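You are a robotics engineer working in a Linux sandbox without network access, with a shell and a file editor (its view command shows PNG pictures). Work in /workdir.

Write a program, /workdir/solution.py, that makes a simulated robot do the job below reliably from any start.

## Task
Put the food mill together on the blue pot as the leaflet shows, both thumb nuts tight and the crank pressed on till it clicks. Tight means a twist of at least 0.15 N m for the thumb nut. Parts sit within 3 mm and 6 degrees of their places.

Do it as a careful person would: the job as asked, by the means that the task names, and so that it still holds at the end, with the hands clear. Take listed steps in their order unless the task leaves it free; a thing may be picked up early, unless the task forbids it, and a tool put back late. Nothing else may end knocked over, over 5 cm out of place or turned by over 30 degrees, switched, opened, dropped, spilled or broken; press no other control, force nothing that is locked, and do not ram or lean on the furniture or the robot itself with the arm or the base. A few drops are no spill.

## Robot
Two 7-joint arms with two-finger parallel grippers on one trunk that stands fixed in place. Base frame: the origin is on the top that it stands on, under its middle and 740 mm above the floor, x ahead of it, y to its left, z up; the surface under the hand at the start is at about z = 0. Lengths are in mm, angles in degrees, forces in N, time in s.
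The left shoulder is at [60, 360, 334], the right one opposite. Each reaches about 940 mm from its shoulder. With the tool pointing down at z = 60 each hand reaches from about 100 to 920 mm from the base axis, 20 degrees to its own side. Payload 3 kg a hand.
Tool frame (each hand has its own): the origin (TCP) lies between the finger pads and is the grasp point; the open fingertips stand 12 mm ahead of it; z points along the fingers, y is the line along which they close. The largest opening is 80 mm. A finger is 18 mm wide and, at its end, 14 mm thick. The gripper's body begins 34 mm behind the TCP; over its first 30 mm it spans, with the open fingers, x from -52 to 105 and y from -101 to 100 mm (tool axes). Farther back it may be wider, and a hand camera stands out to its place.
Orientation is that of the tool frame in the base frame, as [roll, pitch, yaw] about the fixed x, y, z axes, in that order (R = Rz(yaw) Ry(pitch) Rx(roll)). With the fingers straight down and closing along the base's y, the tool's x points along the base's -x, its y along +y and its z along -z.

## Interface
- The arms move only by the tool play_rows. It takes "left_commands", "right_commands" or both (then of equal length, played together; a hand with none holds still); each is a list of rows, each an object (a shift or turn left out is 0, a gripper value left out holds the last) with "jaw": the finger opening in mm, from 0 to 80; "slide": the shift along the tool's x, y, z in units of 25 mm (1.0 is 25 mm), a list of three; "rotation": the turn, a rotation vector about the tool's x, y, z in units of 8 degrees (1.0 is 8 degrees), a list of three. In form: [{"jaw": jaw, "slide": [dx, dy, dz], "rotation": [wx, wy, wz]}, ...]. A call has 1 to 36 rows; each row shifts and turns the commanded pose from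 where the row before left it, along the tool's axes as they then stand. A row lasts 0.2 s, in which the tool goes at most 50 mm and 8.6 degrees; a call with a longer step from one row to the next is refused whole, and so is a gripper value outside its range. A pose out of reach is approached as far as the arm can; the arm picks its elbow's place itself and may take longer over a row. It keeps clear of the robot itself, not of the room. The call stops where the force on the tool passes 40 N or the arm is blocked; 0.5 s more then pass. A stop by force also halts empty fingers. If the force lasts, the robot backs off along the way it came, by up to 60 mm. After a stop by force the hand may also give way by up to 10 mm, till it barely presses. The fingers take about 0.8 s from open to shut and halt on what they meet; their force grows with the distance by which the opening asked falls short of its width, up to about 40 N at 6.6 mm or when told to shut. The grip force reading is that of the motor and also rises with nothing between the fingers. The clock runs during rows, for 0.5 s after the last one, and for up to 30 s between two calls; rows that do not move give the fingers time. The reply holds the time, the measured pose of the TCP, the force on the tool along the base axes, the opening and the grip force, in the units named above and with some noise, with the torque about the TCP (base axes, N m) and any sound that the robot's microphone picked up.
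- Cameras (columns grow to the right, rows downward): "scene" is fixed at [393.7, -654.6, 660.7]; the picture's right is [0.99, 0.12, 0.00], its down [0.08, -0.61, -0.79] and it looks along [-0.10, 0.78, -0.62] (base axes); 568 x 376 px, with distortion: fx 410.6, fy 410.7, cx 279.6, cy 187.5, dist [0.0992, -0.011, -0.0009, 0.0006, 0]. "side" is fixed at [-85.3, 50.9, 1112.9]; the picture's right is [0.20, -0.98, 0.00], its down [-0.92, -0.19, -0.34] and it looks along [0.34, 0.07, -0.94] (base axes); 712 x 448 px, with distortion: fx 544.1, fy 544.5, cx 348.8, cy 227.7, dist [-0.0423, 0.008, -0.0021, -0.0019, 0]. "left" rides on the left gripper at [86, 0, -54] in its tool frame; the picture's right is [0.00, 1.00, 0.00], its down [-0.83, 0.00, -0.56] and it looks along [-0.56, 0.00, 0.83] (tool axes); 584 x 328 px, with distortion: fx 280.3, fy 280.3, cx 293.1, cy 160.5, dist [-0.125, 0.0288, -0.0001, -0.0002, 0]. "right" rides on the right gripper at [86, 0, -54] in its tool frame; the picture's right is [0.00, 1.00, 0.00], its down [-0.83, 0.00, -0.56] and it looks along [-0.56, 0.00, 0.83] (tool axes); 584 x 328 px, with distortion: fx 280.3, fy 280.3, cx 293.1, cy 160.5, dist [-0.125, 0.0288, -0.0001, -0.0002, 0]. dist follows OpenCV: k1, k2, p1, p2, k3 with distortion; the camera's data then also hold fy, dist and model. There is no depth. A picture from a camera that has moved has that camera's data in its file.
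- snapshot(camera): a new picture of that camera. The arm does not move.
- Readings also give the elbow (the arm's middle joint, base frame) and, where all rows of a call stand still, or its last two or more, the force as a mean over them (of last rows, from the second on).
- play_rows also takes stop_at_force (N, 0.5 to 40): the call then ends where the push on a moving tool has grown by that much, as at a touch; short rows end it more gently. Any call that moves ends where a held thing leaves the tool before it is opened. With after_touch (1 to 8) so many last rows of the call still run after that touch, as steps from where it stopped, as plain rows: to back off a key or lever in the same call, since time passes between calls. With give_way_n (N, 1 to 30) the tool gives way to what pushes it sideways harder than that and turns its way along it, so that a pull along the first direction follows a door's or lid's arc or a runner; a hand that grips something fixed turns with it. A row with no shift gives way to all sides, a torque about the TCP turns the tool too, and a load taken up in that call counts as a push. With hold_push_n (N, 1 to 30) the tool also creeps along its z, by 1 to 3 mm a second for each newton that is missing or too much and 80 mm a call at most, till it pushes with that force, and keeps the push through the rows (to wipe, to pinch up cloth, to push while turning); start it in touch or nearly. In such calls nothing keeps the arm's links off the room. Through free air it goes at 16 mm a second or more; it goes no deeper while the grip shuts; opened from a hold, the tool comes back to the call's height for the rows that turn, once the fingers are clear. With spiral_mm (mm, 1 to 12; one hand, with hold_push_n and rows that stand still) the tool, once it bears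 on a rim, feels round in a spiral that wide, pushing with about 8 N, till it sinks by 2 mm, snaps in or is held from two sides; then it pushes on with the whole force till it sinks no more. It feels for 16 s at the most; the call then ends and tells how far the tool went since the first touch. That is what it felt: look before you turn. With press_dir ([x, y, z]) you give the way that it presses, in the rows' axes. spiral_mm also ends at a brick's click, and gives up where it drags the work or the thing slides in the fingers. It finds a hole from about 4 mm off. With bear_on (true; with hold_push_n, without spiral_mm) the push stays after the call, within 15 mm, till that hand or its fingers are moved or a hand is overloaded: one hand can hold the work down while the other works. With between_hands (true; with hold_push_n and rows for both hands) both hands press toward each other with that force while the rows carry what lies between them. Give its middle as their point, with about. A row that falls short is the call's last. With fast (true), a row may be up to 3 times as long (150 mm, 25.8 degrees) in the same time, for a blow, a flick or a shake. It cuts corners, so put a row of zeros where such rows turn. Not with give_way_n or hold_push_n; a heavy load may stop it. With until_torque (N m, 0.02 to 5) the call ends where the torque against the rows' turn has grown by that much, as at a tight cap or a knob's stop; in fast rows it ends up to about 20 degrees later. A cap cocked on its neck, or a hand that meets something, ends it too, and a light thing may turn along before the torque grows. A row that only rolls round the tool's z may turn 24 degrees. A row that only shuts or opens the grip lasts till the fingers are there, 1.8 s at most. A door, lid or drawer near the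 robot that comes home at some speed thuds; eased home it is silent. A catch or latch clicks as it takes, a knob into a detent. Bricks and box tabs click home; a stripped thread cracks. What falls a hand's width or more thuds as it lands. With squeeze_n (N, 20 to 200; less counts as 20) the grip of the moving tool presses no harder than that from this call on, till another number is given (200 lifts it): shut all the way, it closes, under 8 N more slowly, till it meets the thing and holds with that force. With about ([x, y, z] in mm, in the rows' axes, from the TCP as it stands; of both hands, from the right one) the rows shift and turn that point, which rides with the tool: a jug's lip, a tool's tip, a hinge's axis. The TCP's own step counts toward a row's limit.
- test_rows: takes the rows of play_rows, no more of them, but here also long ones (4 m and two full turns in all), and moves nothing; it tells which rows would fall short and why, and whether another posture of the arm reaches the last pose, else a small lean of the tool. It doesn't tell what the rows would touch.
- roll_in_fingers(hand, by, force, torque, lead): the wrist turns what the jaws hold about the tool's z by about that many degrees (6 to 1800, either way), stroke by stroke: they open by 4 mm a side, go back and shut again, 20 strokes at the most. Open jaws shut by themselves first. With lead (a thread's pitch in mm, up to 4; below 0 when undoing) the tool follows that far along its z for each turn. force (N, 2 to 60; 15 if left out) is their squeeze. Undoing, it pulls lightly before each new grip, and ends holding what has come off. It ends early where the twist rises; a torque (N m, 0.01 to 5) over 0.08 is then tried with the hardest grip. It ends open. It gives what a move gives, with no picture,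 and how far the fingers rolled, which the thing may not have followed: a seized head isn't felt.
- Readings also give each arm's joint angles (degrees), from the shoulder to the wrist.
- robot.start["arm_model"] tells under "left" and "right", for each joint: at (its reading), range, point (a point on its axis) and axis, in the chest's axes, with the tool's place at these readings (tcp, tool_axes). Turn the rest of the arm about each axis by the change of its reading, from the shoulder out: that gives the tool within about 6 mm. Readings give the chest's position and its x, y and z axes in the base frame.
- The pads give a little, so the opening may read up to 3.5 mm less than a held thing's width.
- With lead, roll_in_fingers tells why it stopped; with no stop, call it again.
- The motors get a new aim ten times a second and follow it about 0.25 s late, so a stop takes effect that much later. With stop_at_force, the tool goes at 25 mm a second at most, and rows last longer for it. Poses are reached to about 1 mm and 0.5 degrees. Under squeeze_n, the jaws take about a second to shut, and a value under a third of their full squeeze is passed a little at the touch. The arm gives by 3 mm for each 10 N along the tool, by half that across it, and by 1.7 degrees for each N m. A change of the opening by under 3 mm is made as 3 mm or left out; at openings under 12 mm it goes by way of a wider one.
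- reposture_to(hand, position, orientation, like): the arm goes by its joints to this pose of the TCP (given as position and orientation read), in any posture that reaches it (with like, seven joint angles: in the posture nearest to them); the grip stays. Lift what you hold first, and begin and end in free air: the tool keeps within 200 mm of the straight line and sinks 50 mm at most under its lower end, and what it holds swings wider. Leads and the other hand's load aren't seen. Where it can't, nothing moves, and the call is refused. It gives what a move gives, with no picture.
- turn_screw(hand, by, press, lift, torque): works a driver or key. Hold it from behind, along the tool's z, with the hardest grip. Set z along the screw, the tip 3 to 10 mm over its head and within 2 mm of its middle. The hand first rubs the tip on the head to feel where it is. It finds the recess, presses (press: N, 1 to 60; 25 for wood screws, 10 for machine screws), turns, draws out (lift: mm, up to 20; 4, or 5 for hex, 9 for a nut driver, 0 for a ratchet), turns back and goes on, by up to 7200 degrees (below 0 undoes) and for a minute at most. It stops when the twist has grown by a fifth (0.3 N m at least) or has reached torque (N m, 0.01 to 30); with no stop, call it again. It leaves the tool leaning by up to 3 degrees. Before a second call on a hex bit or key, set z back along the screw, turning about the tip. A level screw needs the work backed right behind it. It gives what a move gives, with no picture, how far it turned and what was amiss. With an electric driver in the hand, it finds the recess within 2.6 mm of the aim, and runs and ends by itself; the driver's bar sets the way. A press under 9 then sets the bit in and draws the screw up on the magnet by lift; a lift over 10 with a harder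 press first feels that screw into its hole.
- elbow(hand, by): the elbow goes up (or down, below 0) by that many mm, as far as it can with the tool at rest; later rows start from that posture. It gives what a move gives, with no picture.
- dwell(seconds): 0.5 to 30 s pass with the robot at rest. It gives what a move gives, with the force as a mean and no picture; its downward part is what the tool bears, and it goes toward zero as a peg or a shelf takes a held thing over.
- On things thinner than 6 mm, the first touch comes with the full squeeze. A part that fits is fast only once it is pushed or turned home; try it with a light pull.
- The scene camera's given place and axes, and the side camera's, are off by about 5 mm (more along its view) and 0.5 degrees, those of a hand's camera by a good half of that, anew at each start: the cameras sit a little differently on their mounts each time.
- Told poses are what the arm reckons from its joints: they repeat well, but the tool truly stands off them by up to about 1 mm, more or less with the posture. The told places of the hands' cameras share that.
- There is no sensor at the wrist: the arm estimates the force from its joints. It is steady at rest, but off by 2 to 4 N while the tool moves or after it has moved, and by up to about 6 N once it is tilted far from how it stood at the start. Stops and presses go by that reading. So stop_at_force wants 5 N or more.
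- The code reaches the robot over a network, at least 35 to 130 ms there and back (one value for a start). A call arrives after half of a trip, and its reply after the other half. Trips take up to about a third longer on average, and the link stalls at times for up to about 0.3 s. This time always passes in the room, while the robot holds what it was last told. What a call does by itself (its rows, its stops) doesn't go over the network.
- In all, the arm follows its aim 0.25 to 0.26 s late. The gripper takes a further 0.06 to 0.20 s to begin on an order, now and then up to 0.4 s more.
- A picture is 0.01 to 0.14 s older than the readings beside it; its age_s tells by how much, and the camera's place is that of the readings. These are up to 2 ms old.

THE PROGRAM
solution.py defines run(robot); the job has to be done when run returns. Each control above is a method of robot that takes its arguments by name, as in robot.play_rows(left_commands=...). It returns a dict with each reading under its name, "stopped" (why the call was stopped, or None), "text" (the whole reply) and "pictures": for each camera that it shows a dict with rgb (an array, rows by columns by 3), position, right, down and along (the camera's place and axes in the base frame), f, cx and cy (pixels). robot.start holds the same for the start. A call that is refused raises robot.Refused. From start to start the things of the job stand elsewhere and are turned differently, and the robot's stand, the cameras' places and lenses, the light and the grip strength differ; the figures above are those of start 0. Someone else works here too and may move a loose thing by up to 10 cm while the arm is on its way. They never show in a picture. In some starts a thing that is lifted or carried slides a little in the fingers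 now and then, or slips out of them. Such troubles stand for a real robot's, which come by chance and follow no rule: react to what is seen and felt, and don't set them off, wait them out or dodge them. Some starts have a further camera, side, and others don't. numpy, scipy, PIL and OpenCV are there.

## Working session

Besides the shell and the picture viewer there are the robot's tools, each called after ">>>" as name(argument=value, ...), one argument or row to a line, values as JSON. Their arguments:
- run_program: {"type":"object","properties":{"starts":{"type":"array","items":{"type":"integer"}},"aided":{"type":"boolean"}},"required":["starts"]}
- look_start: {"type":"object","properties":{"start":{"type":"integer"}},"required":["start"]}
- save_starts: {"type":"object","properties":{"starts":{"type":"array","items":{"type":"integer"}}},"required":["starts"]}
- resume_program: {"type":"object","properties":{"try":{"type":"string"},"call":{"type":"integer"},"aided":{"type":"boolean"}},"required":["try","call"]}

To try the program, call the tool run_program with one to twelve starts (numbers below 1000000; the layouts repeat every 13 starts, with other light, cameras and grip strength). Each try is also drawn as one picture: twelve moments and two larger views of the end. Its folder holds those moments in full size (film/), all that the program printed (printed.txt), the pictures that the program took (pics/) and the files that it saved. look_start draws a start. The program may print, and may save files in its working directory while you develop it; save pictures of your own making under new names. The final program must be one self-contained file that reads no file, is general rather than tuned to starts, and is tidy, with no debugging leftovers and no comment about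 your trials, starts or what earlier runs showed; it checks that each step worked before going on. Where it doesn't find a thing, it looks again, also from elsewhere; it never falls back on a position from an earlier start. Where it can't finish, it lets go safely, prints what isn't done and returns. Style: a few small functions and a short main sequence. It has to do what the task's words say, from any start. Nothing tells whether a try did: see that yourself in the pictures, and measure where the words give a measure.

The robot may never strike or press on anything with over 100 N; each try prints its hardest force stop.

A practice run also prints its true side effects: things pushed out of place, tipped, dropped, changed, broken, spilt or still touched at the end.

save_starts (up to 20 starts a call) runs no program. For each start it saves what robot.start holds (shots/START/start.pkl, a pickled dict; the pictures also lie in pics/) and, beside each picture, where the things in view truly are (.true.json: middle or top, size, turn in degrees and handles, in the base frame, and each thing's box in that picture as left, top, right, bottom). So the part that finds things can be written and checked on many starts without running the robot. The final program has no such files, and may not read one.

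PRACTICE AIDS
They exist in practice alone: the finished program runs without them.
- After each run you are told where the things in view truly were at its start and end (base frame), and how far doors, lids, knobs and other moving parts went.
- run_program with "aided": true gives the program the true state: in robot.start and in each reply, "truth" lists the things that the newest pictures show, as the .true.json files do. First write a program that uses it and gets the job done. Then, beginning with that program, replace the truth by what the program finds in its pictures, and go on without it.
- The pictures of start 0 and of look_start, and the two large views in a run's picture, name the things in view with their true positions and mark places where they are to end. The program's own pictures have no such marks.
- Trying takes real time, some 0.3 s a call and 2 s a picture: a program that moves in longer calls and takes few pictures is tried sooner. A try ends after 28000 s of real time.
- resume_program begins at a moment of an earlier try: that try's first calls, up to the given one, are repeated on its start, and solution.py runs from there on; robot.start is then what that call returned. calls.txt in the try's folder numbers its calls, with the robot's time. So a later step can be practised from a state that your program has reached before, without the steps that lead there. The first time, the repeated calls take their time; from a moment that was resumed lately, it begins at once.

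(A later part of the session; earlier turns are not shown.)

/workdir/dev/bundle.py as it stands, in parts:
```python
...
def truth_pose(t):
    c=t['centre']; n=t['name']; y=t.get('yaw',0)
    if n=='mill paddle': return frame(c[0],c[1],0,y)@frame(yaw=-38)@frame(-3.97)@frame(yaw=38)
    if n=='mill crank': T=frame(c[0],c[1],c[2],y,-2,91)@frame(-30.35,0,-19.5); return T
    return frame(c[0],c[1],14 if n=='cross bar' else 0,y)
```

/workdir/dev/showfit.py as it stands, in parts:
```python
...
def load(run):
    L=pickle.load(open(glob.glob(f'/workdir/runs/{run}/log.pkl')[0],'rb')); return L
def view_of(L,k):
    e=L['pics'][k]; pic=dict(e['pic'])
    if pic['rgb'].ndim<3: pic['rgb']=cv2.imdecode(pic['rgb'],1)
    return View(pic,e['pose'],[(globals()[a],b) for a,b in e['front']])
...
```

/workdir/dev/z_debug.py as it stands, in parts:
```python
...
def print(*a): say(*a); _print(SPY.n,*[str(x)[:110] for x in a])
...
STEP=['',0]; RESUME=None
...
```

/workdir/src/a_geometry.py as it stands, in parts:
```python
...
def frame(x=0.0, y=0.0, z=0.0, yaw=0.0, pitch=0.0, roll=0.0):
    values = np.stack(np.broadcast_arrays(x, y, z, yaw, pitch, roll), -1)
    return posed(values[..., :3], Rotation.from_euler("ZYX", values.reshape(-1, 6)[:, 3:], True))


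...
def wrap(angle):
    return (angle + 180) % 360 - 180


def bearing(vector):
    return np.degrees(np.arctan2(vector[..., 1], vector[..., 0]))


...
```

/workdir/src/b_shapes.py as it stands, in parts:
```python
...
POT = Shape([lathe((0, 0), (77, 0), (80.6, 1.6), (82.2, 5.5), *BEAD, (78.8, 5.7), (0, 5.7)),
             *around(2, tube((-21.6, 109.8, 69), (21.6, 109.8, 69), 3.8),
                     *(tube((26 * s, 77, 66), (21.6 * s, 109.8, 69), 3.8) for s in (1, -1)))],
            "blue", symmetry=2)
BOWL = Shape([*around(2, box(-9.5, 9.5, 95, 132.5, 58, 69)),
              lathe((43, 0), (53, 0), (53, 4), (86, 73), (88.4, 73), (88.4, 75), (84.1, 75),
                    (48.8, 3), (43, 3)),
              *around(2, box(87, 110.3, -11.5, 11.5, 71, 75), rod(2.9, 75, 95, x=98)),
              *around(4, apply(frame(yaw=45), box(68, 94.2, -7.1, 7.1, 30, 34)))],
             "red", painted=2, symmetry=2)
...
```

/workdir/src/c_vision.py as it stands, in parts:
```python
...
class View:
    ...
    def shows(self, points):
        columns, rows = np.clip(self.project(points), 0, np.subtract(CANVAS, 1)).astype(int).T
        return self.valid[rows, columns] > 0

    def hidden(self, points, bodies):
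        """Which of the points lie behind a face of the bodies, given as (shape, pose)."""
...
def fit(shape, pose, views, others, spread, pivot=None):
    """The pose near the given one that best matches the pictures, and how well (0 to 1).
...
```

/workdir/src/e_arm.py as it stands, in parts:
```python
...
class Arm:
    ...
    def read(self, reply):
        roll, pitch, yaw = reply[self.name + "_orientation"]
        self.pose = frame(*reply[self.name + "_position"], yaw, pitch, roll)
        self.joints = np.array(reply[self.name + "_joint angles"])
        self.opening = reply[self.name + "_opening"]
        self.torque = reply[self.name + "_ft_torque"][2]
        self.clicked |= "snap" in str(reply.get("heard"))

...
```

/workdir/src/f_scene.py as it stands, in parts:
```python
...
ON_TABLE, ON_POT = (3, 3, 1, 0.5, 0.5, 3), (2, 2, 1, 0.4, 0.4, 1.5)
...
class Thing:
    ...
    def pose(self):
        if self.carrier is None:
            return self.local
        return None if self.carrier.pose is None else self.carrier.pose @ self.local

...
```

>>> run_program(
  starts=[26,27,28,29,30,31,33,34,35,36,37,38],
  aided=true,
)

```text
start 26: the program ran to its end; ended at 1757 s after 841 calls; force stops 0; side effects: none; picture: runs/040_start26/film.png
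truly, at the start (base frame, mm): enamel pot middle [183.0, 148.0, 45.0], turned -98.0 degrees; mill bowl middle [364.0, 452.0, 48.0], turned 78.0 degrees; sieve disc middle [72.0, -135.0, 10.0], turned 88.0 degrees; mill paddle middle [326.0, -172.0, 52.0], turned -10.0 degrees; spacer sleeve middle [350.0, 92.0, 8.0], turned -25.0 degrees; cross bar middle [507.0, 53.0, 18.0], turned -80.0 degrees; thumb nut middle [356.0, 22.0, 8.0], turned 136.0 degrees; thumb nut middle [432.0, -220.0, 8.0], turned -8.0 degrees; mill crank middle [165.0, -17.0, 10.0], turned 36.0 degrees; bar rest middle [507.0, 53.0, 7.0], turned -80.0 degrees; leaflet middle [671.0, 126.0, 133.0], turned -89.0 degrees
truly, at the end (base frame, mm): enamel pot middle [183.0, 148.0, 45.0], turned -98.0 degrees; mill bowl middle [183.0, 147.0, 108.0], turned 82.0 degrees; sieve disc middle [183.0, 148.0, 73.0], turned -155.0 degrees; mill paddle middle [183.0, 145.0, 120.0], turned -39.0 degrees; spacer sleeve middle [183.0, 149.0, 126.0], turned -21.0 degrees; cross bar middle [182.0, 148.0, 139.0], turned -98.0 degrees; thumb nut middle [197.0, 244.0, 151.0], turned 140.0 degrees; thumb nut middle [169.0, 50.0, 151.0], turned 24.0 degrees; mill crank middle [188.0, 179.0, 179.0], turned 81.0 degrees
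168 Setback: the paddle slipped out of the fingers
841 The mill is together.
841 END real 2501 cpu 254

start 27: the program ran to its end; ended at 1576 s after 835 calls; force stops 0; side effects: none; picture: runs/040_start27/film.png
truly, at the start (base frame, mm): enamel pot middle [405.0, 168.0, 45.0], turned -77.0 degrees; mill bowl middle [305.0, 513.0, 48.0], turned 21.0 degrees; sieve disc middle [158.0, -7.0, 10.0], turned -74.0 degrees; mill paddle middle [244.0, -284.0, 52.0], turned 62.0 degrees; spacer sleeve middle [299.0, -46.0, 8.0], turned -23.0 degrees; cross bar middle [416.0, -89.0, 18.0], turned -79.0 degrees; thumb nut middle [202.0, 157.0, 8.0], turned -1.0 degrees; thumb nut middle [494.0, -4.0, 8.0], turned 20.0 degrees; mill crank middle [304.0, -183.0, 10.0], turned 0.0 degrees; leaflet middle [689.0, 239.0, 133.0], turned -83.0 degrees; bar rest middle [416.0, -89.0, 7.0], turned -79.0 degrees
truly, at the end (base frame, mm): enamel pot middle [405.0, 168.0, 45.0], turned -78.0 degrees; mill bowl middle [405.0, 168.0, 108.0], turned -78.0 degrees; sieve disc middle [404.0, 168.0, 73.0], turned -93.0 degrees; mill paddle middle [406.0, 171.0, 120.0], turned 101.0 degrees; spacer sleeve middle [404.0, 169.0, 126.0], turned -9.0 degrees; cross bar middle [405.0, 168.0, 139.0], turned -78.0 degrees; thumb nut middle [425.0, 72.0, 151.0], turned -32.0 degrees; thumb nut middle [385.0, 264.0, 151.0], turned 17.0 degrees; mill crank middle [398.0, 199.0, 179.0], turned 102.0 degrees
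835 The mill is together.
835 END real 2270 cpu 187

start 28: the program ran to its end; ended at 1768 s after 883 calls; force stops 0; side effects: none; picture: runs/040_start28/film.png
truly, at the start (base frame, mm): enamel pot middle [468.0, 1.0, 45.0], turned 175.0 degrees; mill bowl middle [576.0, -336.0, 48.0], turned -65.0 degrees; sieve disc middle [625.0, 223.0, 10.0], turned -5.0 degrees; mill paddle middle [398.0, 463.0, 52.0], turned -5.0 degrees; spacer sleeve middle [691.0, 326.0, 8.0], turned -99.0 degrees; cross bar middle [340.0, 283.0, 18.0], turned 97.0 degrees; thumb nut middle [337.0, 48.0, 8.0], turned 116.0 degrees; thumb nut middle [518.0, 210.0, 8.0], turned -62.0 degrees; mill crank middle [609.0, 41.0, 10.0], turned -101.0 degrees; bar rest middle [340.0, 283.0, 7.0], turned 97.0 degrees
truly, at the end (base frame, mm): enamel pot middle [468.0, 1.0, 45.0], turned 175.0 degrees; mill bowl middle [467.0, 1.0, 108.0], turned -6.0 degrees; sieve disc middle [467.0, 0.0, 73.0], turned -36.0 degrees; mill paddle middle [466.0, -2.0, 120.0], turned -65.0 degrees; spacer sleeve middle [467.0, 1.0, 126.0], turned -140.0 degrees; cross bar middle [468.0, 1.0, 139.0], turned -6.0 degrees; thumb nut middle [564.0, -9.0, 151.0], turned -2.0 degrees; thumb nut middle [369.0, 11.0, 151.0], turned -112.0 degrees; mill crank middle [437.0, 4.0, 179.0], turned 174.0 degrees
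141 Setback: the paddle isn't where it was
883 The mill is together.
883 END real 2442 cpu 207

start 29: the program ran to its end; ended at 1635 s after 819 calls; force stops 0; side effects: none; picture: runs/040_start29/film.png
truly, at the start (base frame, mm): enamel pot middle [622.0, 82.0, 45.0], turned 172.0 degrees; mill bowl middle [925.0, 89.0, 48.0], turned -67.0 degrees; sieve disc middle [433.0, 236.0, 10.0], turned -97.0 degrees; mill paddle middle [84.0, 168.0, 52.0], turned -9.0 degrees; spacer sleeve middle [357.0, -109.0, 8.0], turned 20.0 degrees; cross bar middle [328.0, 29.0, 18.0], turned 179.0 degrees; thumb nut middle [224.0, 243.0, 8.0], turned 128.0 degrees; thumb nut middle [348.0, 124.0, 8.0], turned -102.0 degrees; mill crank middle [326.0, 349.0, 10.0], turned -72.0 degrees; leaflet middle [674.0, -263.0, 133.0], turned 176.0 degrees; bar rest middle [328.0, 29.0, 7.0], turned 179.0 degrees
truly, at the end (base frame, mm): enamel pot middle [622.0, 82.0, 45.0], turned 172.0 degrees; mill bowl middle [623.0, 82.0, 108.0], turned -9.0 degrees; sieve disc middle [624.0, 81.0, 73.0], turned -106.0 degrees; mill paddle middle [624.0, 84.0, 120.0], turned 113.0 degrees; spacer sleeve middle [623.0, 81.0, 126.0], turned 47.0 degrees; cross bar middle [623.0, 82.0, 139.0], turned 171.0 degrees; thumb nut middle [526.0, 97.0, 151.0], turned 69.0 degrees; thumb nut middle [720.0, 66.0, 151.0], turned -154.0 degrees; mill crank middle [592.0, 86.0, 179.0], turned 170.0 degrees
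771 Setback: the right arm fell short
819 The mill is together.
819 END real 2280 cpu 197

start 30: the program ran to its end; ended at 1759 s after 886 calls; force stops 0; side effects: none; picture: runs/040_start30/film.png
truly, at the start (base frame, mm): enamel pot middle [543.0, 151.0, 45.0], turned 105.0 degrees; mill bowl middle [871.0, 103.0, 48.0], turned -164.0 degrees; sieve disc middle [283.0, 296.0, 10.0], turned 154.0 degrees; mill paddle middle [133.0, -82.0, 52.0], turned -157.0 degrees; spacer sleeve middle [631.0, -86.0, 8.0], turned -19.0 degrees; cross bar middle [333.0, -45.0, 18.0], turned -176.0 degrees; thumb nut middle [101.0, 80.0, 8.0], turned 54.0 degrees; thumb nut middle [305.0, 127.0, 8.0], turned 76.0 degrees; mill crank middle [525.0, -41.0, 10.0], turned 113.0 degrees; leaflet middle [664.0, -269.0, 133.0], turned -169.0 degrees; bar rest middle [333.0, -45.0, 7.0], turned -176.0 degrees
truly, at the end (base frame, mm): enamel pot middle [543.0, 151.0, 45.0], turned 105.0 degrees; mill bowl middle [543.0, 151.0, 108.0], turned 106.0 degrees; sieve disc middle [543.0, 151.0, 73.0], turned 140.0 degrees; mill paddle middle [541.0, 148.0, 120.0], turned -73.0 degrees; spacer sleeve middle [543.0, 151.0, 126.0], turned -6.0 degrees; cross bar middle [543.0, 151.0, 139.0], turned -74.0 degrees; thumb nut middle [570.0, 57.0, 151.0], turned 143.0 degrees; thumb nut middle [516.0, 245.0, 151.0], turned 43.0 degrees; mill crank middle [551.0, 121.0, 179.0], turned -75.0 degrees
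207 Setback: the thumb nut isn't where it was
886 The mill is together.
886 END real 2397 cpu 253

start 31: the program ran to its end; ended at 1516 s after 792 calls; force stops 0; side effects: none; picture: runs/040_start31/film.png
truly, at the start (base frame, mm): enamel pot middle [473.0, -48.0, 45.0], turned -92.0 degrees; mill bowl middle [470.0, -321.0, 48.0], turned -107.0 degrees; sieve disc middle [654.0, 218.0, 10.0], turned 18.0 degrees; mill paddle middle [342.0, 388.0, 52.0], turned 149.0 degrees; spacer sleeve middle [444.0, 208.0, 8.0], turned -23.0 degrees; cross bar middle [350.0, 200.0, 18.0], turned 88.0 degrees; thumb nut middle [544.0, 224.0, 8.0], turned 57.0 degrees; thumb nut middle [610.0, 115.0, 8.0], turned 164.0 degrees; mill crank middle [601.0, 348.0, 10.0], turned -30.0 degrees; bar rest middle [350.0, 200.0, 7.0], turned 88.0 degrees; leaflet middle [182.0, -75.0, 133.0], turned 91.0 degrees
truly, at the end (base frame, mm): enamel pot middle [473.0, -48.0, 45.0], turned -92.0 degrees; mill bowl middle [473.0, -47.0, 108.0], turned -91.0 degrees; sieve disc middle [474.0, -47.0, 73.0], turned -13.0 degrees; mill paddle middle [476.0, -45.0, 120.0], turned 92.0 degrees; spacer sleeve middle [474.0, -47.0, 126.0], turned -52.0 degrees; cross bar middle [474.0, -47.0, 139.0], turned 89.0 degrees; thumb nut middle [471.0, -145.0, 151.0], turned 5.0 degrees; thumb nut middle [475.0, 51.0, 151.0], turned 149.0 degrees; mill crank middle [475.0, -16.0, 179.0], turned 88.0 degrees
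792 The mill is together.
792 END real 2170 cpu 167

start 33: the program ran to its end; ended at 1734 s after 851 calls; force stops 0; side effects: none; picture: runs/040_start33/film.png
truly, at the start (base frame, mm): enamel pot middle [204.0, 196.0, 45.0], turned -83.0 degrees; mill bowl middle [290.0, 510.0, 48.0], turned -109.0 degrees; sieve disc middle [419.0, 220.0, 10.0], turned -162.0 degrees; mill paddle middle [293.0, -153.0, 52.0], turned -22.0 degrees; spacer sleeve middle [309.0, -312.0, 8.0], turned 102.0 degrees; cross bar middle [483.0, -76.0, 18.0], turned -89.0 degrees; thumb nut middle [396.0, -186.0, 8.0], turned 154.0 degrees; thumb nut middle [154.0, -173.0, 8.0], turned 94.0 degrees; mill crank middle [122.0, -19.0, 10.0], turned 135.0 degrees; leaflet middle [681.0, 139.0, 133.0], turned -100.0 degrees; bar rest middle [483.0, -76.0, 7.0], turned -89.0 degrees
truly, at the end (base frame, mm): enamel pot middle [205.0, 197.0, 45.0], turned -82.0 degrees; mill bowl middle [204.0, 196.0, 108.0], turned -83.0 degrees; sieve disc middle [204.0, 196.0, 73.0], turned -155.0 degrees; mill paddle middle [205.0, 194.0, 120.0], turned -22.0 degrees; spacer sleeve middle [203.0, 197.0, 126.0], turned 111.0 degrees; cross bar middle [204.0, 196.0, 139.0], turned -83.0 degrees; thumb nut middle [192.0, 294.0, 151.0], turned 149.0 degrees; thumb nut middle [216.0, 99.0, 151.0], turned 19.0 degrees; mill crank middle [199.0, 227.0, 179.0], turned 98.0 degrees
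851 The mill is together.
851 END real 2491 cpu 224

start 34: the program ran to its end; ended at 2121 s after 1094 calls; force stops 0; side effects: none; picture: runs/040_start34/film.png
truly, at the start (base frame, mm): enamel pot middle [357.0, -197.0, 45.0], turned -1.0 degrees; mill bowl middle [360.0, 116.0, 48.0], turned -8.0 degrees; sieve disc middle [195.0, -295.0, 10.0], turned -97.0 degrees; mill paddle middle [156.0, -654.0, 52.0], turned -57.0 degrees; spacer sleeve middle [242.0, -417.0, 8.0], turned -50.0 degrees; cross bar middle [409.0, -466.0, 18.0], turned -107.0 degrees; thumb nut middle [471.0, -191.0, 8.0], turned 91.0 degrees; thumb nut middle [526.0, -533.0, 8.0], turned 15.0 degrees; mill crank middle [307.0, -611.0, 10.0], turned 164.0 degrees; bar rest middle [409.0, -466.0, 7.0], turned -107.0 degrees; leaflet middle [671.0, -208.0, 133.0], turned -103.0 degrees
truly, at the end (base frame, mm): enamel pot middle [357.0, -197.0, 45.0], turned -1.0 degrees; mill bowl middle [356.0, -197.0, 108.0], turned -1.0 degrees; sieve disc middle [355.0, -198.0, 73.0], turned -68.0 degrees; mill paddle middle [358.0, -197.0, 120.0], turned 61.0 degrees; spacer sleeve middle [355.0, -198.0, 126.0], turned -28.0 degrees; cross bar middle [356.0, -197.0, 139.0], turned -2.0 degrees; thumb nut middle [258.0, -195.0, 151.0], turned 48.0 degrees; thumb nut middle [454.0, -199.0, 151.0], turned 69.0 degrees; mill crank middle [325.0, -197.0, 179.0], turned 180.0 degrees
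66 Setback: the fingers met something beside the sieve disc
192 Setback: the sieve disc isn't where it was
683 Setback: the thumb nut won't go onto its seat
1094 The mill is together.
1094 END real 2809 cpu 330

start 35: the program ran to its end; ended at 1848 s after 956 calls; force stops 0; side effects: none; picture: runs/040_start35/film.png
truly, at the start (base frame, mm): enamel pot middle [505.0, -18.0, 45.0], turned 3.0 degrees; mill bowl middle [441.0, -409.0, 48.0], turned -144.0 degrees; sieve disc middle [717.0, 91.0, 10.0], turned -154.0 degrees; mill paddle middle [504.0, 375.0, 52.0], turned -88.0 degrees; spacer sleeve middle [391.0, 147.0, 8.0], turned 61.0 degrees; cross bar middle [321.0, 171.0, 18.0], turned 90.0 degrees; thumb nut middle [386.0, 26.0, 8.0], turned -9.0 degrees; thumb nut middle [646.0, 197.0, 8.0], turned 25.0 degrees; mill crank middle [394.0, 389.0, 10.0], turned -138.0 degrees; bar rest middle [321.0, 171.0, 7.0], turned 90.0 degrees
truly, at the end (base frame, mm): enamel pot middle [504.0, -17.0, 45.0], turned 3.0 degrees; mill bowl middle [504.0, -18.0, 108.0], turned -178.0 degrees; sieve disc middle [505.0, -18.0, 73.0], turned -177.0 degrees; mill paddle middle [501.0, -19.0, 120.0], turned -117.0 degrees; spacer sleeve middle [503.0, -19.0, 126.0], turned 34.0 degrees; cross bar middle [504.0, -18.0, 139.0], turned 2.0 degrees; thumb nut middle [406.0, -21.0, 151.0], turned -8.0 degrees; thumb nut middle [602.0, -15.0, 151.0], turned -21.0 degrees; mill crank middle [472.0, -19.0, 179.0], turned -178.0 degrees
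777 Setback: the crank slipped out of the fingers
835 Setback: the crank slipped out of the fingers
956 The mill is together.
956 END real 2577 cpu 207

start 36: the program ran to its end; ended at 2737 s after 1399 calls; force stops 0; side effects: none; picture: runs/040_start36/film.png
truly, at the start (base frame, mm): enamel pot middle [318.0, -279.0, 45.0], turned 2.0 degrees; mill bowl middle [390.0, 38.0, 48.0], turned -167.0 degrees; sieve disc middle [200.0, -615.0, 10.0], turned 151.0 degrees; mill paddle middle [391.0, -683.0, 52.0], turned 165.0 degrees; spacer sleeve middle [521.0, -163.0, 8.0], turned -48.0 degrees; cross bar middle [472.0, -461.0, 18.0], turned -92.0 degrees; thumb nut middle [438.0, -213.0, 8.0], turned -123.0 degrees; thumb nut middle [551.0, -552.0, 8.0], turned 123.0 degrees; mill crank middle [290.0, -487.0, 10.0], turned 174.0 degrees; leaflet middle [686.0, -140.0, 133.0], turned -82.0 degrees; bar rest middle [472.0, -461.0, 7.0], turned -92.0 degrees
truly, at the end (base frame, mm): enamel pot middle [318.0, -279.0, 45.0], turned 2.0 degrees; mill bowl middle [318.0, -281.0, 108.0], turned -177.0 degrees; sieve disc middle [318.0, -281.0, 73.0], turned -87.0 degrees; mill paddle middle [316.0, -282.0, 120.0], turned -115.0 degrees; spacer sleeve middle [319.0, -281.0, 126.0], turned -76.0 degrees; cross bar middle [318.0, -281.0, 139.0], turned 3.0 degrees; thumb nut middle [416.0, -276.0, 151.0], turned -172.0 degrees; thumb nut middle [220.0, -286.0, 151.0], turned 165.0 degrees; mill crank middle [350.0, -280.0, 179.0], turned 3.0 degrees
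88 Setback: the sieve disc isn't where it was
901 Setback: no arm can move the crank
943 Setback: no arm can move the crank
985 Setback: no arm can move the crank
1027 Setback: no arm can move the crank
1069 Setback: no arm can move the crank
1111 Setback: no arm can move the crank
1188 Setback: the crank slipped out of the fingers
1267 Setback: the crank slipped out of the fingers
1399 The mill is together.
1399 END real 3332 cpu 454

start 37: the program ran to its end; ended at 2076 s after 1055 calls; force stops 0; side effects: none; picture: runs/040_start37/film.png
truly, at the start (base frame, mm): enamel pot middle [281.0, 173.0, 45.0], turned -76.0 degrees; mill bowl middle [378.0, 428.0, 48.0], turned -88.0 degrees; sieve disc middle [209.0, -50.0, 10.0], turned -118.0 degrees; mill paddle middle [422.0, -262.0, 52.0], turned 38.0 degrees; spacer sleeve middle [474.0, 132.0, 8.0], turned 167.0 degrees; cross bar middle [425.0, -65.0, 18.0], turned -114.0 degrees; thumb nut middle [520.0, 270.0, 8.0], turned 142.0 degrees; thumb nut middle [117.0, -212.0, 8.0], turned 2.0 degrees; mill crank middle [253.0, -252.0, 10.0], turned 175.0 degrees; leaflet middle [692.0, 180.0, 133.0], turned -81.0 degrees; bar rest middle [425.0, -65.0, 7.0], turned -114.0 degrees
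truly, at the end (base frame, mm): enamel pot middle [281.0, 173.0, 45.0], turned -76.0 degrees; mill bowl middle [279.0, 173.0, 108.0], turned -88.0 degrees; sieve disc middle [280.0, 173.0, 73.0], turned -113.0 degrees; mill paddle middle [282.0, 176.0, 120.0], turned 90.0 degrees; spacer sleeve middle [280.0, 174.0, 126.0], turned -172.0 degrees; cross bar middle [279.0, 173.0, 139.0], turned -88.0 degrees; thumb nut middle [282.0, 75.0, 151.0], turned 60.0 degrees; thumb nut middle [276.0, 271.0, 151.0], turned 77.0 degrees; mill crank middle [279.0, 204.0, 179.0], turned 92.0 degrees
474 Setback: the thumb nut isn't where it was
803 Setback: the crank slipped out of the fingers
906 Setback: the crank slipped out of the fingers
965 Setback: the crank slipped out of the fingers
1055 The mill is together.
1055 END real 2699 cpu 329

start 38: the program ran to its end; ended at 1596 s after 832 calls; force stops 0; side effects: none; picture: runs/040_start38/film.png
truly, at the start (base frame, mm): enamel pot middle [266.0, 187.0, 45.0], turned -90.0 degrees; mill bowl middle [299.0, 504.0, 48.0], turned -123.0 degrees; sieve disc middle [280.0, -52.0, 10.0], turned -122.0 degrees; mill paddle middle [417.0, -272.0, 52.0], turned -128.0 degrees; spacer sleeve middle [338.0, 302.0, 8.0], turned 9.0 degrees; cross bar middle [532.0, -84.0, 18.0], turned -86.0 degrees; thumb nut middle [474.0, 186.0, 8.0], turned -137.0 degrees; thumb nut middle [353.0, 58.0, 8.0], turned 176.0 degrees; mill crank middle [131.0, -91.0, 10.0], turned -82.0 degrees; bar rest middle [532.0, -84.0, 7.0], turned -86.0 degrees; leaflet middle [636.0, 275.0, 133.0], turned -93.0 degrees
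truly, at the end (base frame, mm): enamel pot middle [266.0, 187.0, 45.0], turned -90.0 degrees; mill bowl middle [264.0, 188.0, 108.0], turned 90.0 degrees; sieve disc middle [264.0, 188.0, 73.0], turned -120.0 degrees; mill paddle middle [262.0, 185.0, 120.0], turned -90.0 degrees; spacer sleeve middle [264.0, 187.0, 126.0], turned 0.0 degrees; cross bar middle [264.0, 187.0, 139.0], turned -90.0 degrees; thumb nut middle [263.0, 90.0, 151.0], turned -133.0 degrees; thumb nut middle [264.0, 286.0, 151.0], turned -171.0 degrees; mill crank middle [264.0, 156.0, 179.0], turned -90.0 degrees
832 The mill is together.
832 END real 2438 cpu 195
```

```bash
cd /workdir && grep -E "STEP|Setback" runs/040_start37/log.txt | cut -c1-200; awk '/STEP 11/,/STEP 12/' runs/040_start37/log.txt | cut -c1-170
```

```text
[0 0s] STEP 1 make_room []
[55 79s] STEP 2 mount bowl [('bowl', 378.0, 428.0, 48.0, -88.0), (' pot', 281.0, 173.0, 45.0, -76.0)]
[77 149s] STEP 3 mount sieve disc [('bowl', 282.0, 172.0, 108.0, -73.0), (' pot', 281.0, 173.0, 45.0, -76.0)]
[106 215s] STEP 4 mount paddle [('bowl', 282.0, 172.0, 108.0, -73.0), (' pot', 281.0, 173.0, 45.0, -76.0)]
[135 278s] STEP 5 mount spacer [('bowl', 282.0, 172.0, 108.0, -73.0), (' pot', 281.0, 173.0, 45.0, -76.0)]
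[166 338s] STEP 6 mount cross bar [('bowl', 282.0, 172.0, 108.0, -73.0), (' pot', 281.0, 173.0, 45.0, -76.0)]
[195 389s] STEP 7 mount thumb nut [('bowl', 282.0, 172.0, 108.0, -73.0), (' pot', 281.0, 173.0, 45.0, -76.0)]
[245 520s] STEP 8 tighten thumb nut [('bowl', 282.0, 173.0, 108.0, -73.0), (' pot', 281.0, 173.0, 45.0, -76.0)]
[462 934s] STEP 9 mount thumb nut [('bowl', 278.0, 172.0, 108.0, -78.0), (' pot', 281.0, 173.0, 45.0, -76.0)]
[474 971s] Setback: the thumb nut isn't where it was
[546 1101s] STEP 10 tighten thumb nut [('bowl', 278.0, 173.0, 108.0, -78.0), (' pot', 281.0, 173.0, 45.0, -76.0)]
[756 1512s] STEP 11 centre_bowl [('bowl', 283.0, 174.0, 108.0, -82.0), (' pot', 281.0, 173.0, 45.0, -76.0)]
[784 1556s] STEP 12 mount crank [('bowl', 280.0, 174.0, 108.0, -82.0), (' pot', 281.0, 173.0, 45.0, -76.0)]
[803 1597s] Setback: the crank slipped out of the fingers
[906 1798s] Setback: the crank slipped out of the fingers
[965 1906s] Setback: the crank slipped out of the fingers
[1037 2037s] STEP 13 press_crank [('bowl', 279.0, 173.0, 108.0, -88.0), (' pot', 281.0, 173.0, 45.0, -76.0)]
[1050 2065s] STEP 14 clear_hands [('bowl', 279.0, 173.0, 108.0, -88.0), (' pot', 281.0, 173.0, 45.0, -76.0)]
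[756 1512s] STEP 11 centre_bowl [('bowl', 283.0, 174.0, 108.0, -82.0), (' pot', 281.0, 173.0, 45.0, -76.0)]
[761 1523s] plan bowl seat 2.8 left (r365 z125 s-76 l0) -> (r365 z125 s-76 l0)
[766 1534s]     fit#147 BOWL 0.66 d [5.3 0.7 0.7] [ 0.1 -0.5 -3.6] at [283.9 174.1  60.7] tilt 0.5
[769 1537s]     fit#148 BOWL 0.57 d [-0.1 -0.1  0.3] [-0.  -0.4  0.2] at [283.8 174.   60.3] tilt 0.4
[769 1537s]     fit#149 BOWL 0.61 d [-0.   0.1  0.4] [ 0.  -0.4 -0.1] at [283.8 174.1  60.4] tilt 0.4
[769 1537s]     fit#150 POT 0.63 d [4.1 1.8 0.3] [ 0.   0.1 -1.1] at [280.7 172.9   0.3] tilt 0.1
[770 1541s]   feel False left [ 0.1 -0.2  0.4] F [-0.4, 0.2, -0.2]
[771 1542s]   shut 2.0
[772 1543s]   feel False left [-0.7  0.2 -0.4] F [2.4, -0.1, 0.2]
[780 1553s]     fit#151 BOWL 0.67 d [0.3 1.  0.5] [ 0.1 -0.6 -1.1] at [281.1 174.   60.5] tilt 0.6
[784 1556s]     fit#152 BOWL 0.57 d [-0.2 -0.2 -0. ] [-0.  -0.5  0.3] at [280.9 173.7  60. ] tilt 0.5
[784 1556s]     fit#153 BOWL 0.61 d [-0.2  0.2  0.1] [ 0.1 -0.4 -0.3] at [280.7 173.9  60.1] tilt 0.4
[784 1556s]     fit#154 POT 0.65 d [-0.1 -0.1 -0. ] [ 0.   0.  -0.2] at [280.7 172.8  -0. ] tilt 0.1
[784 1556s] STEP 12 mount crank [('bowl', 280.0, 174.0, 108.0, -82.0), (' pot', 281.0, 173.0, 45.0, -76.0)]
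```

```bash
cd /workdir && awk '/STEP 12/,/STEP 14/' runs/040_start37/log.txt | cut -c1-150 | grep -v "search [LSNDPB][EPUIAO][ATSDRW]" ; grep -E "search (FULL|POT)" runs/040_start37/log.txt; python - <<'EOF'
import pickle
L=pickle.load(open('runs/040_start37/log.pkl','rb'))
last=None
for p in L['pics']:
    t=[(x['centre'],x.get('yaw')) for x in p['truth'] if x['name']=='mill bowl']
    if p['call']>750 and t and t!=last: print(p['call'],t); last=t
EOF
```

```text
[784 1556s] STEP 12 mount crank [('bowl', 280.0, 174.0, 108.0, -82.0), (' pot', 281.0, 173.0, 45.0, -76.0)]
[789 1568s] plan crank seat None
[789 1568s] plan crank shift 28.7 right (r207 z18 s-130 l-31) -> (r349 z32 s-102 l60)
[794 1579s]     fit#155 CRANK 0.71 d [-0.3 -1.9 -0.2] [-0.6  0.1  0.1] at [ 282.4 -275.5    9.5] tilt 91.6
[798 1583s]     fit#156 CRANK 0.62 d [ 1.2  0.  -0.7] [ 0.4 -0.8  1.5] at [ 283.6 -275.4    8.9] tilt 90.5
[798 1583s]     fit#157 CRANK 0.66 d [-0.6 -0.  -0.3] [-0.4 -0.4 -0.8] at [ 283.  -275.4    9.3] tilt 91.3
[799 1586s]   feel False left [0.3 0.9 0.4] F [-0.6, 2.9, 1.9]
[800 1587s]   shut 20.7
[803 1597s]   stop: play_rows stopped in row 18 (right hand): the held thing left the tool; the commanded pose is now th
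[803 1597s]   heard thud
[803 1597s] Setback: the crank slipped out of the fingers
[850 1664s]   search FULL [280.  173.5   0.8] yaw 99 tilt 0
[850 1664s]   search CRANK [299.9  -2.4   9.9] yaw 82 tilt 91
[850 1664s] plan crank seat None
[850 1664s] plan crank shift None
[850 1664s] plan crank shift 19.7 left (r447 z16 s47 l1) -> (r752 z16 s51 l1)
[856 1696s]     fit#158 CRANK 0.72 d [-0.1 -1.4  0.2] [0.2 0.3 0.3] at [299.7  -3.8   9.8] tilt 91.4
[859 1698s]     fit#159 CRANK 0.71 d [-0.1  0.1  0.5] [-0.   0.2 -0.1] at [299.6  -3.8  10.1] tilt 91.2
[859 1698s]     fit#160 CRANK 0.72 d [-0.  -0.   0.5] [0.1 0.4 0.1] at [299.6  -3.8  10.1] tilt 91.4
[860 1701s]   feel False left [0.5 0.7 1.1] F [-0.2, 1.0, -0.8]
[861 1703s]   shut 17.0
[864 1707s]     fit#161 CRANK* 0.72 d [0.3 0.1 0.4] [-0.8  0.8 -0.9] at [ 521.2 -219.5   60.4] tilt 91.7
[864 1707s]     fit#162 CRANK* 0.72 d [0.1 0.1 0.6] [-1.   0.7 -1.1] at [ 521.  -219.5   60.6] tilt 91.6
[864 1707s]     fit#163 CRANK* 0.72 d [-0.1  0.1  0.8] [-1.1  0.7 -1.2] at [ 520.8 -219.5   60.7] tilt 91.6
[865 1713s]   feel False left [-1.1  0.5 -1.6] F [-0.4, 0.5, 2.6]
[871 1727s] plan crank seat None
[871 1727s] plan crank shift 21.5 right (r531 z19 s159 l-31) -> (r530 z31 s114 l60)
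[876 1738s]     fit#164 CRANK 0.74 d [ 0.5 -0.6 -0.5] [-0.3 -0.1  0.9] at [ 521.6 -221.     9.2] tilt 90.9
[880 1741s]     fit#165 CRANK 0.67 d [ 0.6 -0.8  0.2] [-0.4  0.   1.3] at [ 522.2 -221.8    9.8] tilt 91.0
[880 1741s]     fit#166 CRANK 0.70 d [0.8 0.7 0.2] [-0.2 -0.3 -1.2] at [ 522.9 -221.1    9.9] tilt 90.7
[881 1744s]   feel False left [-0.6 -0.1 -0.2] F [-1.1, 0.6, 1.9]
[882 1746s]   shut 20.4
[887 1754s]     fit#167 CRANK* 0.74 d [ 0.3 -0.2 -1. ] [-0.6 -0.7 -0. ] at [ 519.9 -219.5   48.4] tilt 0.8
[887 1754s]     fit#168 CRANK* 0.74 d [ 0.2 -0.5 -1.3] [-1.  -0.5 -0. ] at [ 519.7 -219.7   48.1] tilt 1.0
[887 1754s]     fit#169 CRANK* 0.74 d [ 0.1 -0.6 -1.4] [-1.2 -0.4 -0.1] at [ 519.7 -219.8   48.1] tilt 1.1
[888 1760s]   feel False left [ 0.1 -0.1 -0.2] F [2.3, 0.2, 0.3]
[894 1773s] plan crank seat 3.0 right (r480 z18 s-2 l0) -> (r577 z180 s0 l0)
[899 1788s]     fit#170 CRANK 0.69 d [ 1.5  0.5 -0.5] [-0.2 -0.1  0.3] at [ 521.1 -219.4   -0.5] tilt 0.2
[903 1792s]     fit#171 CRANK 0.69 d [-0.8  0.1  0.2] [0.3 0.  0.3] at [ 520.4 -219.3    0.2] tilt 0.3
[903 1792s]     fit#172 CRANK 0.69 d [ 0.3  0.  -0.1] [ 0.2 -0.2 -0. ] at [ 520.7 -219.3   -0.1] tilt 0.3
[904 1795s]   feel False left [ 0.5 -0.1  0.3] F [0.7, 0.9, 0.8]
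[905 1796s]   shut 17.3
[906 1798s]   stop: play_rows stopped in row 5 (right hand): the held thing left the tool; the commanded pose is now the
[906 1798s] Setback: the crank slipped out of the fingers
[953 1861s]   search FULL [278.5 173.    0.8] yaw 93 tilt 0
[953 1861s]   search CRANK [ 521.  -218.9   -1.3] yaw 35 tilt 0
[953 1861s] plan crank seat 3.0 right (r482 z17 s168 l-0) -> (r576 z180 s174 l0)
[958 1897s]     fit#173 CRANK 0.74 d [-1.6 -0.5 -1.2] [ 0.  -0.  -0.4] at [ 519.5 -219.4   -1.2] tilt 0.0
[962 1900s]     fit#174 CRANK 0.72 d [ 0.1  0.3 -0.7] [ 0.1  0.2 -0.1] at [ 519.6 -219.1   -0.7] tilt 0.2
[962 1900s]     fit#175 CRANK 0.73 d [ 0.  -0.1 -0.8] [0.1 0.1 0.1] at [ 519.6 -219.2   -0.8] tilt 0.2
[963 1904s]   feel False left [-0.5 -0.   0.5] F [-0.7, 1.3, 2.8]
[964 1905s]   shut 17.3
[965 1906s]   stop: play_rows stopped in row 5 (right hand): the held thing left the tool; the commanded pose is now the
[965 1906s] Setback: the crank slipped out of the fingers
[1012 1976s]   search FULL [279.8 174.    1.2] yaw 93 tilt 1
[1012 1976s]   search CRANK [ 521.1 -219.1   -1.2] yaw 27 tilt 0
[1012 1976s] plan crank seat 3.5 right (r540 z26 s19 l0) -> (r631 z189 s32 l0)
[1017 2011s]     fit#176 CRANK 0.74 d [ 0.4  0.3 -0.5] [0.5 0.8 0.3] at [ 521.5 -218.9   -0.5] tilt 1.0
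[1021 2014s]     fit#177 CRANK 0.72 d [-0.7 -0.5  0.6] [0.6 1.  0.4] at [ 520.8 -219.3    0.6] tilt 1.2
[1021 2014s]     fit#178 CRANK 0.72 d [0.1 0.1 0.5] [ 0.8  1.2 -0.1] at [ 521.  -219.2    0.5] tilt 1.4
[1022 2017s]   feel False left [-0.2  0.2  0.9] F [-1.3, 0.9, 1.7]
[1023 2019s]   shut 21.1
[1027 2026s]     fit#179 CRANK* 0.70 d [ 0.3 -0.8  0.8] [ 0.  -0.3 -0.1] at [280.1 173.4 195.2] tilt 0.4
[1027 2026s]     fit#180 CRANK* 0.70 d [ 0.3 -0.8  0.8] [ 0.  -0.3 -0.1] at [280.2 173.4 195.2] tilt 0.5
[1027 2026s]     fit#181 CRANK* 0.71 d [ 0.3 -0.8  0.7] [ 0.1 -0.3 -0.2] at [280.1 173.4 195.2] tilt 0.4
[1027 2026s]     fit#182 BOWL 0.82 d [-0.6 -0.9  0.6] [0.  0.2 0.2] at [279.5 173.7  60.6] tilt 0.2
[1027 2026s]     fit#183 PADDLE 0.61 d [ 0.3 -0.6 -0. ] [-0.2 -0.1 -1.7] at [280.7 173.4  67. ] tilt 0.2
[1028 2028s]   feel False left [ 0.2 -0.2 -1. ] F [0.7, 0.5, 0.8]
[1029 2028s]     fit#184 CRANK* 0.73 d [ 0.4 -0.9  1. ] [-0.3 -0.3 -0. ] at [280.2 173.7 181.3] tilt 0.7
[1029 2028s]     fit#185 CRANK* 0.73 d [ 0.4 -0.9  1. ] [-0.3 -0.3 -0.1] at [280.2 173.7 181.2] tilt 0.6
[1029 2028s]     fit#186 CRANK* 0.73 d [ 0.4 -0.9  1. ] [-0.2 -0.3 -0.1] at [280.2 173.7 181.2] tilt 0.6
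[1029 2028s]     fit#187 BOWL 0.82 d [-0.1 -0.1  0.7] [-0.   0.2 -0.1] at [279.4 173.6  60.7] tilt 0.2
[1029 2028s]     fit#188 PADDLE 0.62 d [ 0.1  0.  -0. ] [-0.1 -0.1 -0. ] at [280.7 173.3  67. ] tilt 0.2
[1033 2034s]   feel False left [-0.1 -0.5 -1.4] F [0.4, 1.7, 2.8]
[1034 2034s]     fit#189 CRANK* 0.71 d [ 0.6 -1.1  1.4] [-0.6 -0.5  0.1] at [281.  173.6 162.5] tilt 0.9
[1034 2034s]     fit#190 CRANK* 0.72 d [ 0.6 -1.1  1.5] [-0.6 -0.5  0.1] at [281.  173.6 162.5] tilt 0.9
[1034 2034s]     fit#191 CRANK* 0.72 d [ 0.6 -1.1  1.5] [-0.6 -0.5  0. ] at [281.  173.6 162.5] tilt 0.9
[1034 2034s]     fit#192 BOWL 0.84 d [ 0.2 -0.1  0.8] [-0.  0. -0.] at [279.6 173.5  60.8] tilt 0.0
[1034 2034s]     fit#193 PADDLE 0.66 d [ 0.   0.2 -0. ] [0.1 0.  0.8] at [280.8 173.5  67. ] tilt 0.1
[1037 2037s]     fit#194 BOWL 0.83 d [-0.   0.   0.8] [-0.   0.3  0.1] at [279.5 173.5  60.8] tilt 0.3
[1037 2037s]     fit#195 CRANK 0.69 d [-0.7  1.6 -0.1] [-0.6 -0.4 -0.6] at [280.7 175.  161.7] tilt 0.7
[1037 2037s]     fit#196 CRANK 0.72 d [-0.6  1.4  0.5] [-1.6 -0.8 -0.5] at [280.8 174.7 162.3] tilt 1.8
[1037 2037s] STEP 13 press_crank [('bowl', 279.0, 173.0, 108.0, -88.0), (' pot', 281.0, 173.0, 45.0, -76.0)]
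[1046 2058s]     fit#197 BOWL 0.82 d [-0.3  0.1  0.7] [ 0.2  0.3 -0.1] at [279.2 173.6  60.7] tilt 0.4
[1047 2060s]   shut 0.0
[1049 2064s]   stop: play_rows stopped in row 12 (right hand): the force on the tool changed by as much as was asked; the
[1049 2064s]   heard snap
[1049 2064s]   feel True left [ -0.5  -0.5 -20.8] F [-0.8, 0.9, 0.1]
[1050 2065s] STEP 14 clear_hands [('bowl', 279.0, 173.0, 108.0, -88.0), (' pot', 281.0, 173.0, 45.0, -76.0)]
[55 79s]   search POT [281.  173.9   0.8] yaw 104 tilt 0
[522 1038s]   search FULL [276.6 171.1   0.1] yaw 100 tilt 0
[850 1664s]   search FULL [280.  173.5   0.8] yaw 99 tilt 0
[953 1861s]   search FULL [278.5 173.    0.8] yaw 93 tilt 0
[1012 1976s]   search FULL [279.8 174.    1.2] yaw 93 tilt 1
766 [([283.0, 174.0, 108.0], -82.0)]
780 [([280.0, 174.0, 108.0], -82.0)]
859 [([279.0, 173.0, 108.0], -84.0)]
864 [([279.0, 173.0, 108.0], -88.0)]
```

```bash
cd /workdir && python dev/showfit.py 040_start37 150 154 151 && cat dev/showfit.py | head -30
```

```text
exec(open('/workdir/dev/lib.py').read())
def load(run):
    L=pickle.load(open(glob.glob(f'/workdir/runs/{run}/log.pkl')[0],'rb')); return L
def view_of(L,k):
    e=L['pics'][k]; pic=dict(e['pic'])
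    if pic['rgb'].ndim<3: pic['rgb']=cv2.imdecode(pic['rgb'],1)
    return View(pic,e['pose'],[(globals()[a],b) for a,b in e['front']])
def bodies_of(f): return [(globals()[a],b) for a,b in f["others"] if a!="FULL"]
if __name__=='__main__':
    L=load(sys.argv[1]); ims=[]; ns=list(map(int,sys.argv[2:])); cols=1 if len(ns)==1 else 2 if len(ns)<5 else 3
    for n in ns:
        f=L['fits'][n]; v=view_of(L,f['views'][-1])
        im=draw(v,[(globals()[f['shape']],f['pose'])],bodies_of(f),size=(1400//cols,900//cols),pad=40); cv2.putText(im,f"{n} {f['shape']} {f['score']:.2f}",(5,18),0,.6,(0,255,255),2); ims.append(im)
    sheet(ims,cols)
```

View /workdir/v/m.png

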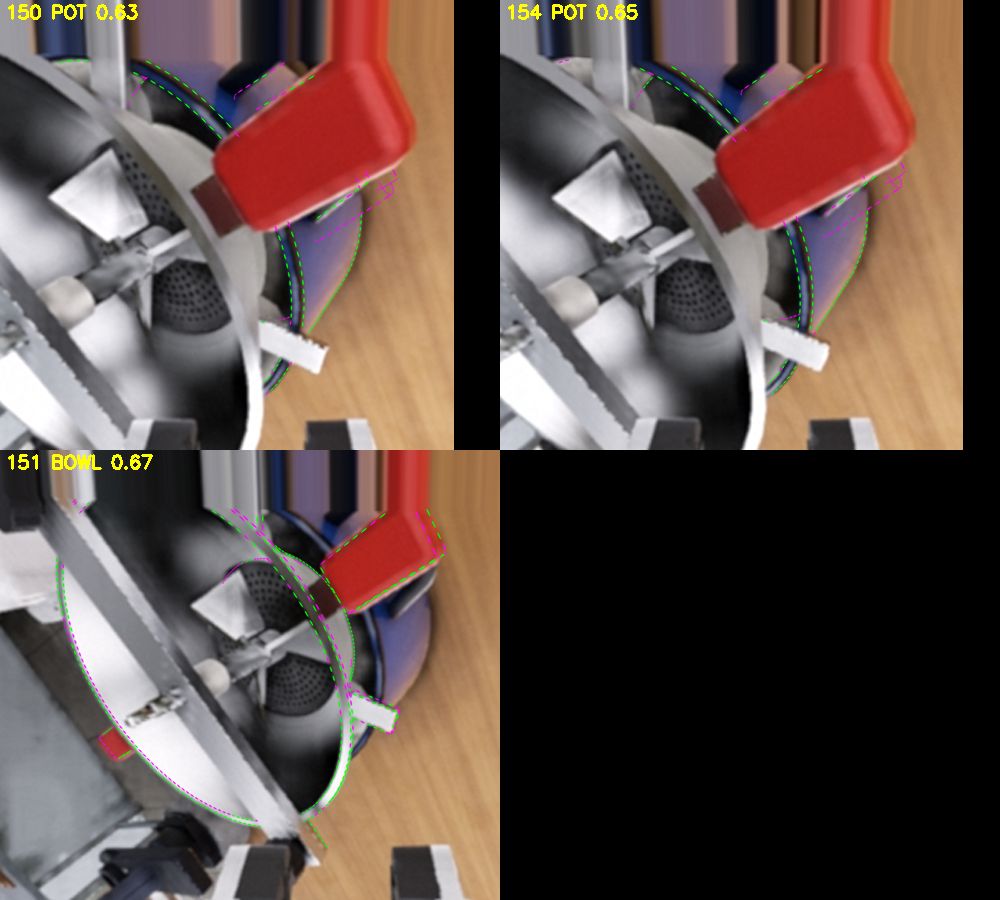

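```bash
cd /workdir && cat > dev/t29.py <<'EOF'
exec(open('/workdir/dev/showfit.py').read().split("if __name__")[0])
import re
for run in sorted(glob.glob('/workdir/runs/040_*')):
    txt=open(run+'/log.txt').read(); row=[]
    steps=re.findall(r"\[(\d+) \d+s\] STEP (\d+) .*\('bowl', ([-\d.]+), ([-\d.]+), [\d.]+, ([-\d.]+)\), \(' pot', ([-\d.]+), ([-\d.]+), [\d.]+, ([-\d.]+)\)",txt)
    out=[]
    for c,k,bx,by,bw,px,py,pw in steps:
        d=pickle.load(open(f'{run}/scene_{c}.pkl','rb')); P=d['things'][1][0]
        e=(bearing(P[:3,0])-float(pw)+90)%180-90; rel=(float(bw)-float(pw)+90)%180-90
        if k in('2','3','9','11','12','14'): out.append(f'{k}:{e:+.1f}/{rel:+.0f}/{np.hypot(float(bx)-float(px),float(by)-float(py)) if k!="2" else 0:.0f}')
    print(run[-7:],*out)
EOF
python dev/t29.py; cat > dev/t30.py <<'EOF'
exec(open('/workdir/dev/showfit.py').read().split("if __name__")[0])
for run in sorted(glob.glob('/workdir/runs/040_*')):
    L=load(run.split('/')[-1]); idx=[k for k,p in enumerate(L['pics']) if p['front'] and p['front'][0][0]=='OPEN_JAWS']
    for g in range(16,min(len(idx),64),16):
        ks=idx[g:g+16]; call=L['pics'][ks[-1]]['call']
        tr={}
        for p in L['pics']:
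            if p['call']<=call+30:
                for x in p['truth']:
                    if x['name'] in('mill bowl','enamel pot') and (p['call']<=call+14 or x['name'] not in tr): tr[x['name']]=x
        if tr['mill bowl']['centre'][2]<100: continue
        P,B=truth_pose(tr['enamel pot']),truth_pose(tr['mill bowl']); views=[view_of(L,k) for k in ks]
        mid=P[None,:3,3]+(0,0,60); clear=sorted([v for v in views if v.shows(mid) and not v.hidden(mid,v.in_front)],key=lambda v:np.linalg.norm(v.pose[:3,3]-mid))
        out=[]
        for n in (4,8):
          for dy in (7,-12):
            st=frame(2,-2)@P@frame(yaw=dy)
            p,s=fit(POT,st,clear[:n],[(BOWL,B)],(3,3,1,.5,.5,8)); out.append(f'{wrap(bearing(p[:3,0])-bearing(P[:3,0])):+.1f}({s:.2f})')
        b,s=fit(BOWL,frame(2,-2)@B@frame(yaw=4),clear[:4],[(POT,P)],ON_TABLE)
        print(run[-7:],call,len(clear),*out,'pot',(p-P)[:2,3].round(1),'bowl',(b-B)[:2,3].round(1),f'{wrap(bearing(b[:3,0])-bearing(B[:3,0])):+.1f} {s:.2f}')
EOF
export OMP_NUM_THREADS=1 OPENBLAS_NUM_THREADS=1; timeout 550 python -u dev/t30.py
```

```text
start26 2:+0.5/-4/0 3:+0.2/+0/1 9:+0.2/-1/3 11:+0.2/-5/2 12:+0.4/+0/1 14:+0.4/+0/1
start27 2:-0.5/-82/0 3:-0.4/+0/0 9:-0.4/-2/3 11:+0.6/-5/2 12:+0.4/+0/0 14:+0.4/+0/0
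start28 2:+0.5/-60/0 3:-0.2/+0/1 9:-0.0/-2/2 11:-0.0/-5/2 12:-0.3/-1/1 14:-0.3/-1/1
start29 2:+0.0/-59/0 3:-0.4/+0/0 9:-0.4/-3/2 11:-0.4/-6/2 12:+0.0/-1/1 14:+0.3/-1/1
start30 2:+0.2/-89/0 3:+0.3/+1/1 9:+0.5/-2/2 11:+0.5/-5/2 12:+0.5/+1/0 14:+0.5/+1/0
start31 2:+0.2/-15/0 3:+0.3/+0/1 9:+0.3/-2/2 11:+0.3/-4/2 12:+0.2/+1/1 14:+0.2/+1/1
start33 2:+0.4/-26/0 3:+0.5/+0/1 9:+0.5/-2/3 11:+0.5/-8/2 12:-0.3/-1/1 14:-0.3/-1/1
start34 2:+0.1/-7/0 3:-0.0/+0/1 9:-0.2/-2/2 11:+0.6/-6/3 12:+0.5/+0/1 14:+0.5/+0/1
start35 2:-0.1/+33/0 3:-0.4/+0/1 9:-0.4/-3/2 11:-0.4/-6/1 12:-0.5/-1/1 14:+0.0/-1/1
start36 2:+0.7/+11/0 3:+0.4/+1/1 9:+0.2/-2/3 11:+0.2/-6/1 12:+0.6/+1/2 14:+1.1/+1/2
start37 2:+0.2/-12/0 3:+0.3/+3/1 9:+0.3/-2/3 11:-4.3/-6/2 12:-5.7/-6/1 14:-11.2/-12/2
start38 2:+0.4/-33/0 3:+0.3/+0/0 9:+0.3/-3/3 11:+0.3/-7/2 12:+0.3/+0/2 14:+0.3/+0/2Traceback (most recent call last):
  File "/workdir/dev/t30.py", line 12, in <module>
    P,B=truth_pose(tr['enamel pot']),truth_pose(tr['mill bowl']); views=[view_of(L,k) for k in ks]
        ^^^^^^^^^^
NameError: name 'truth_pose' is not defined
```

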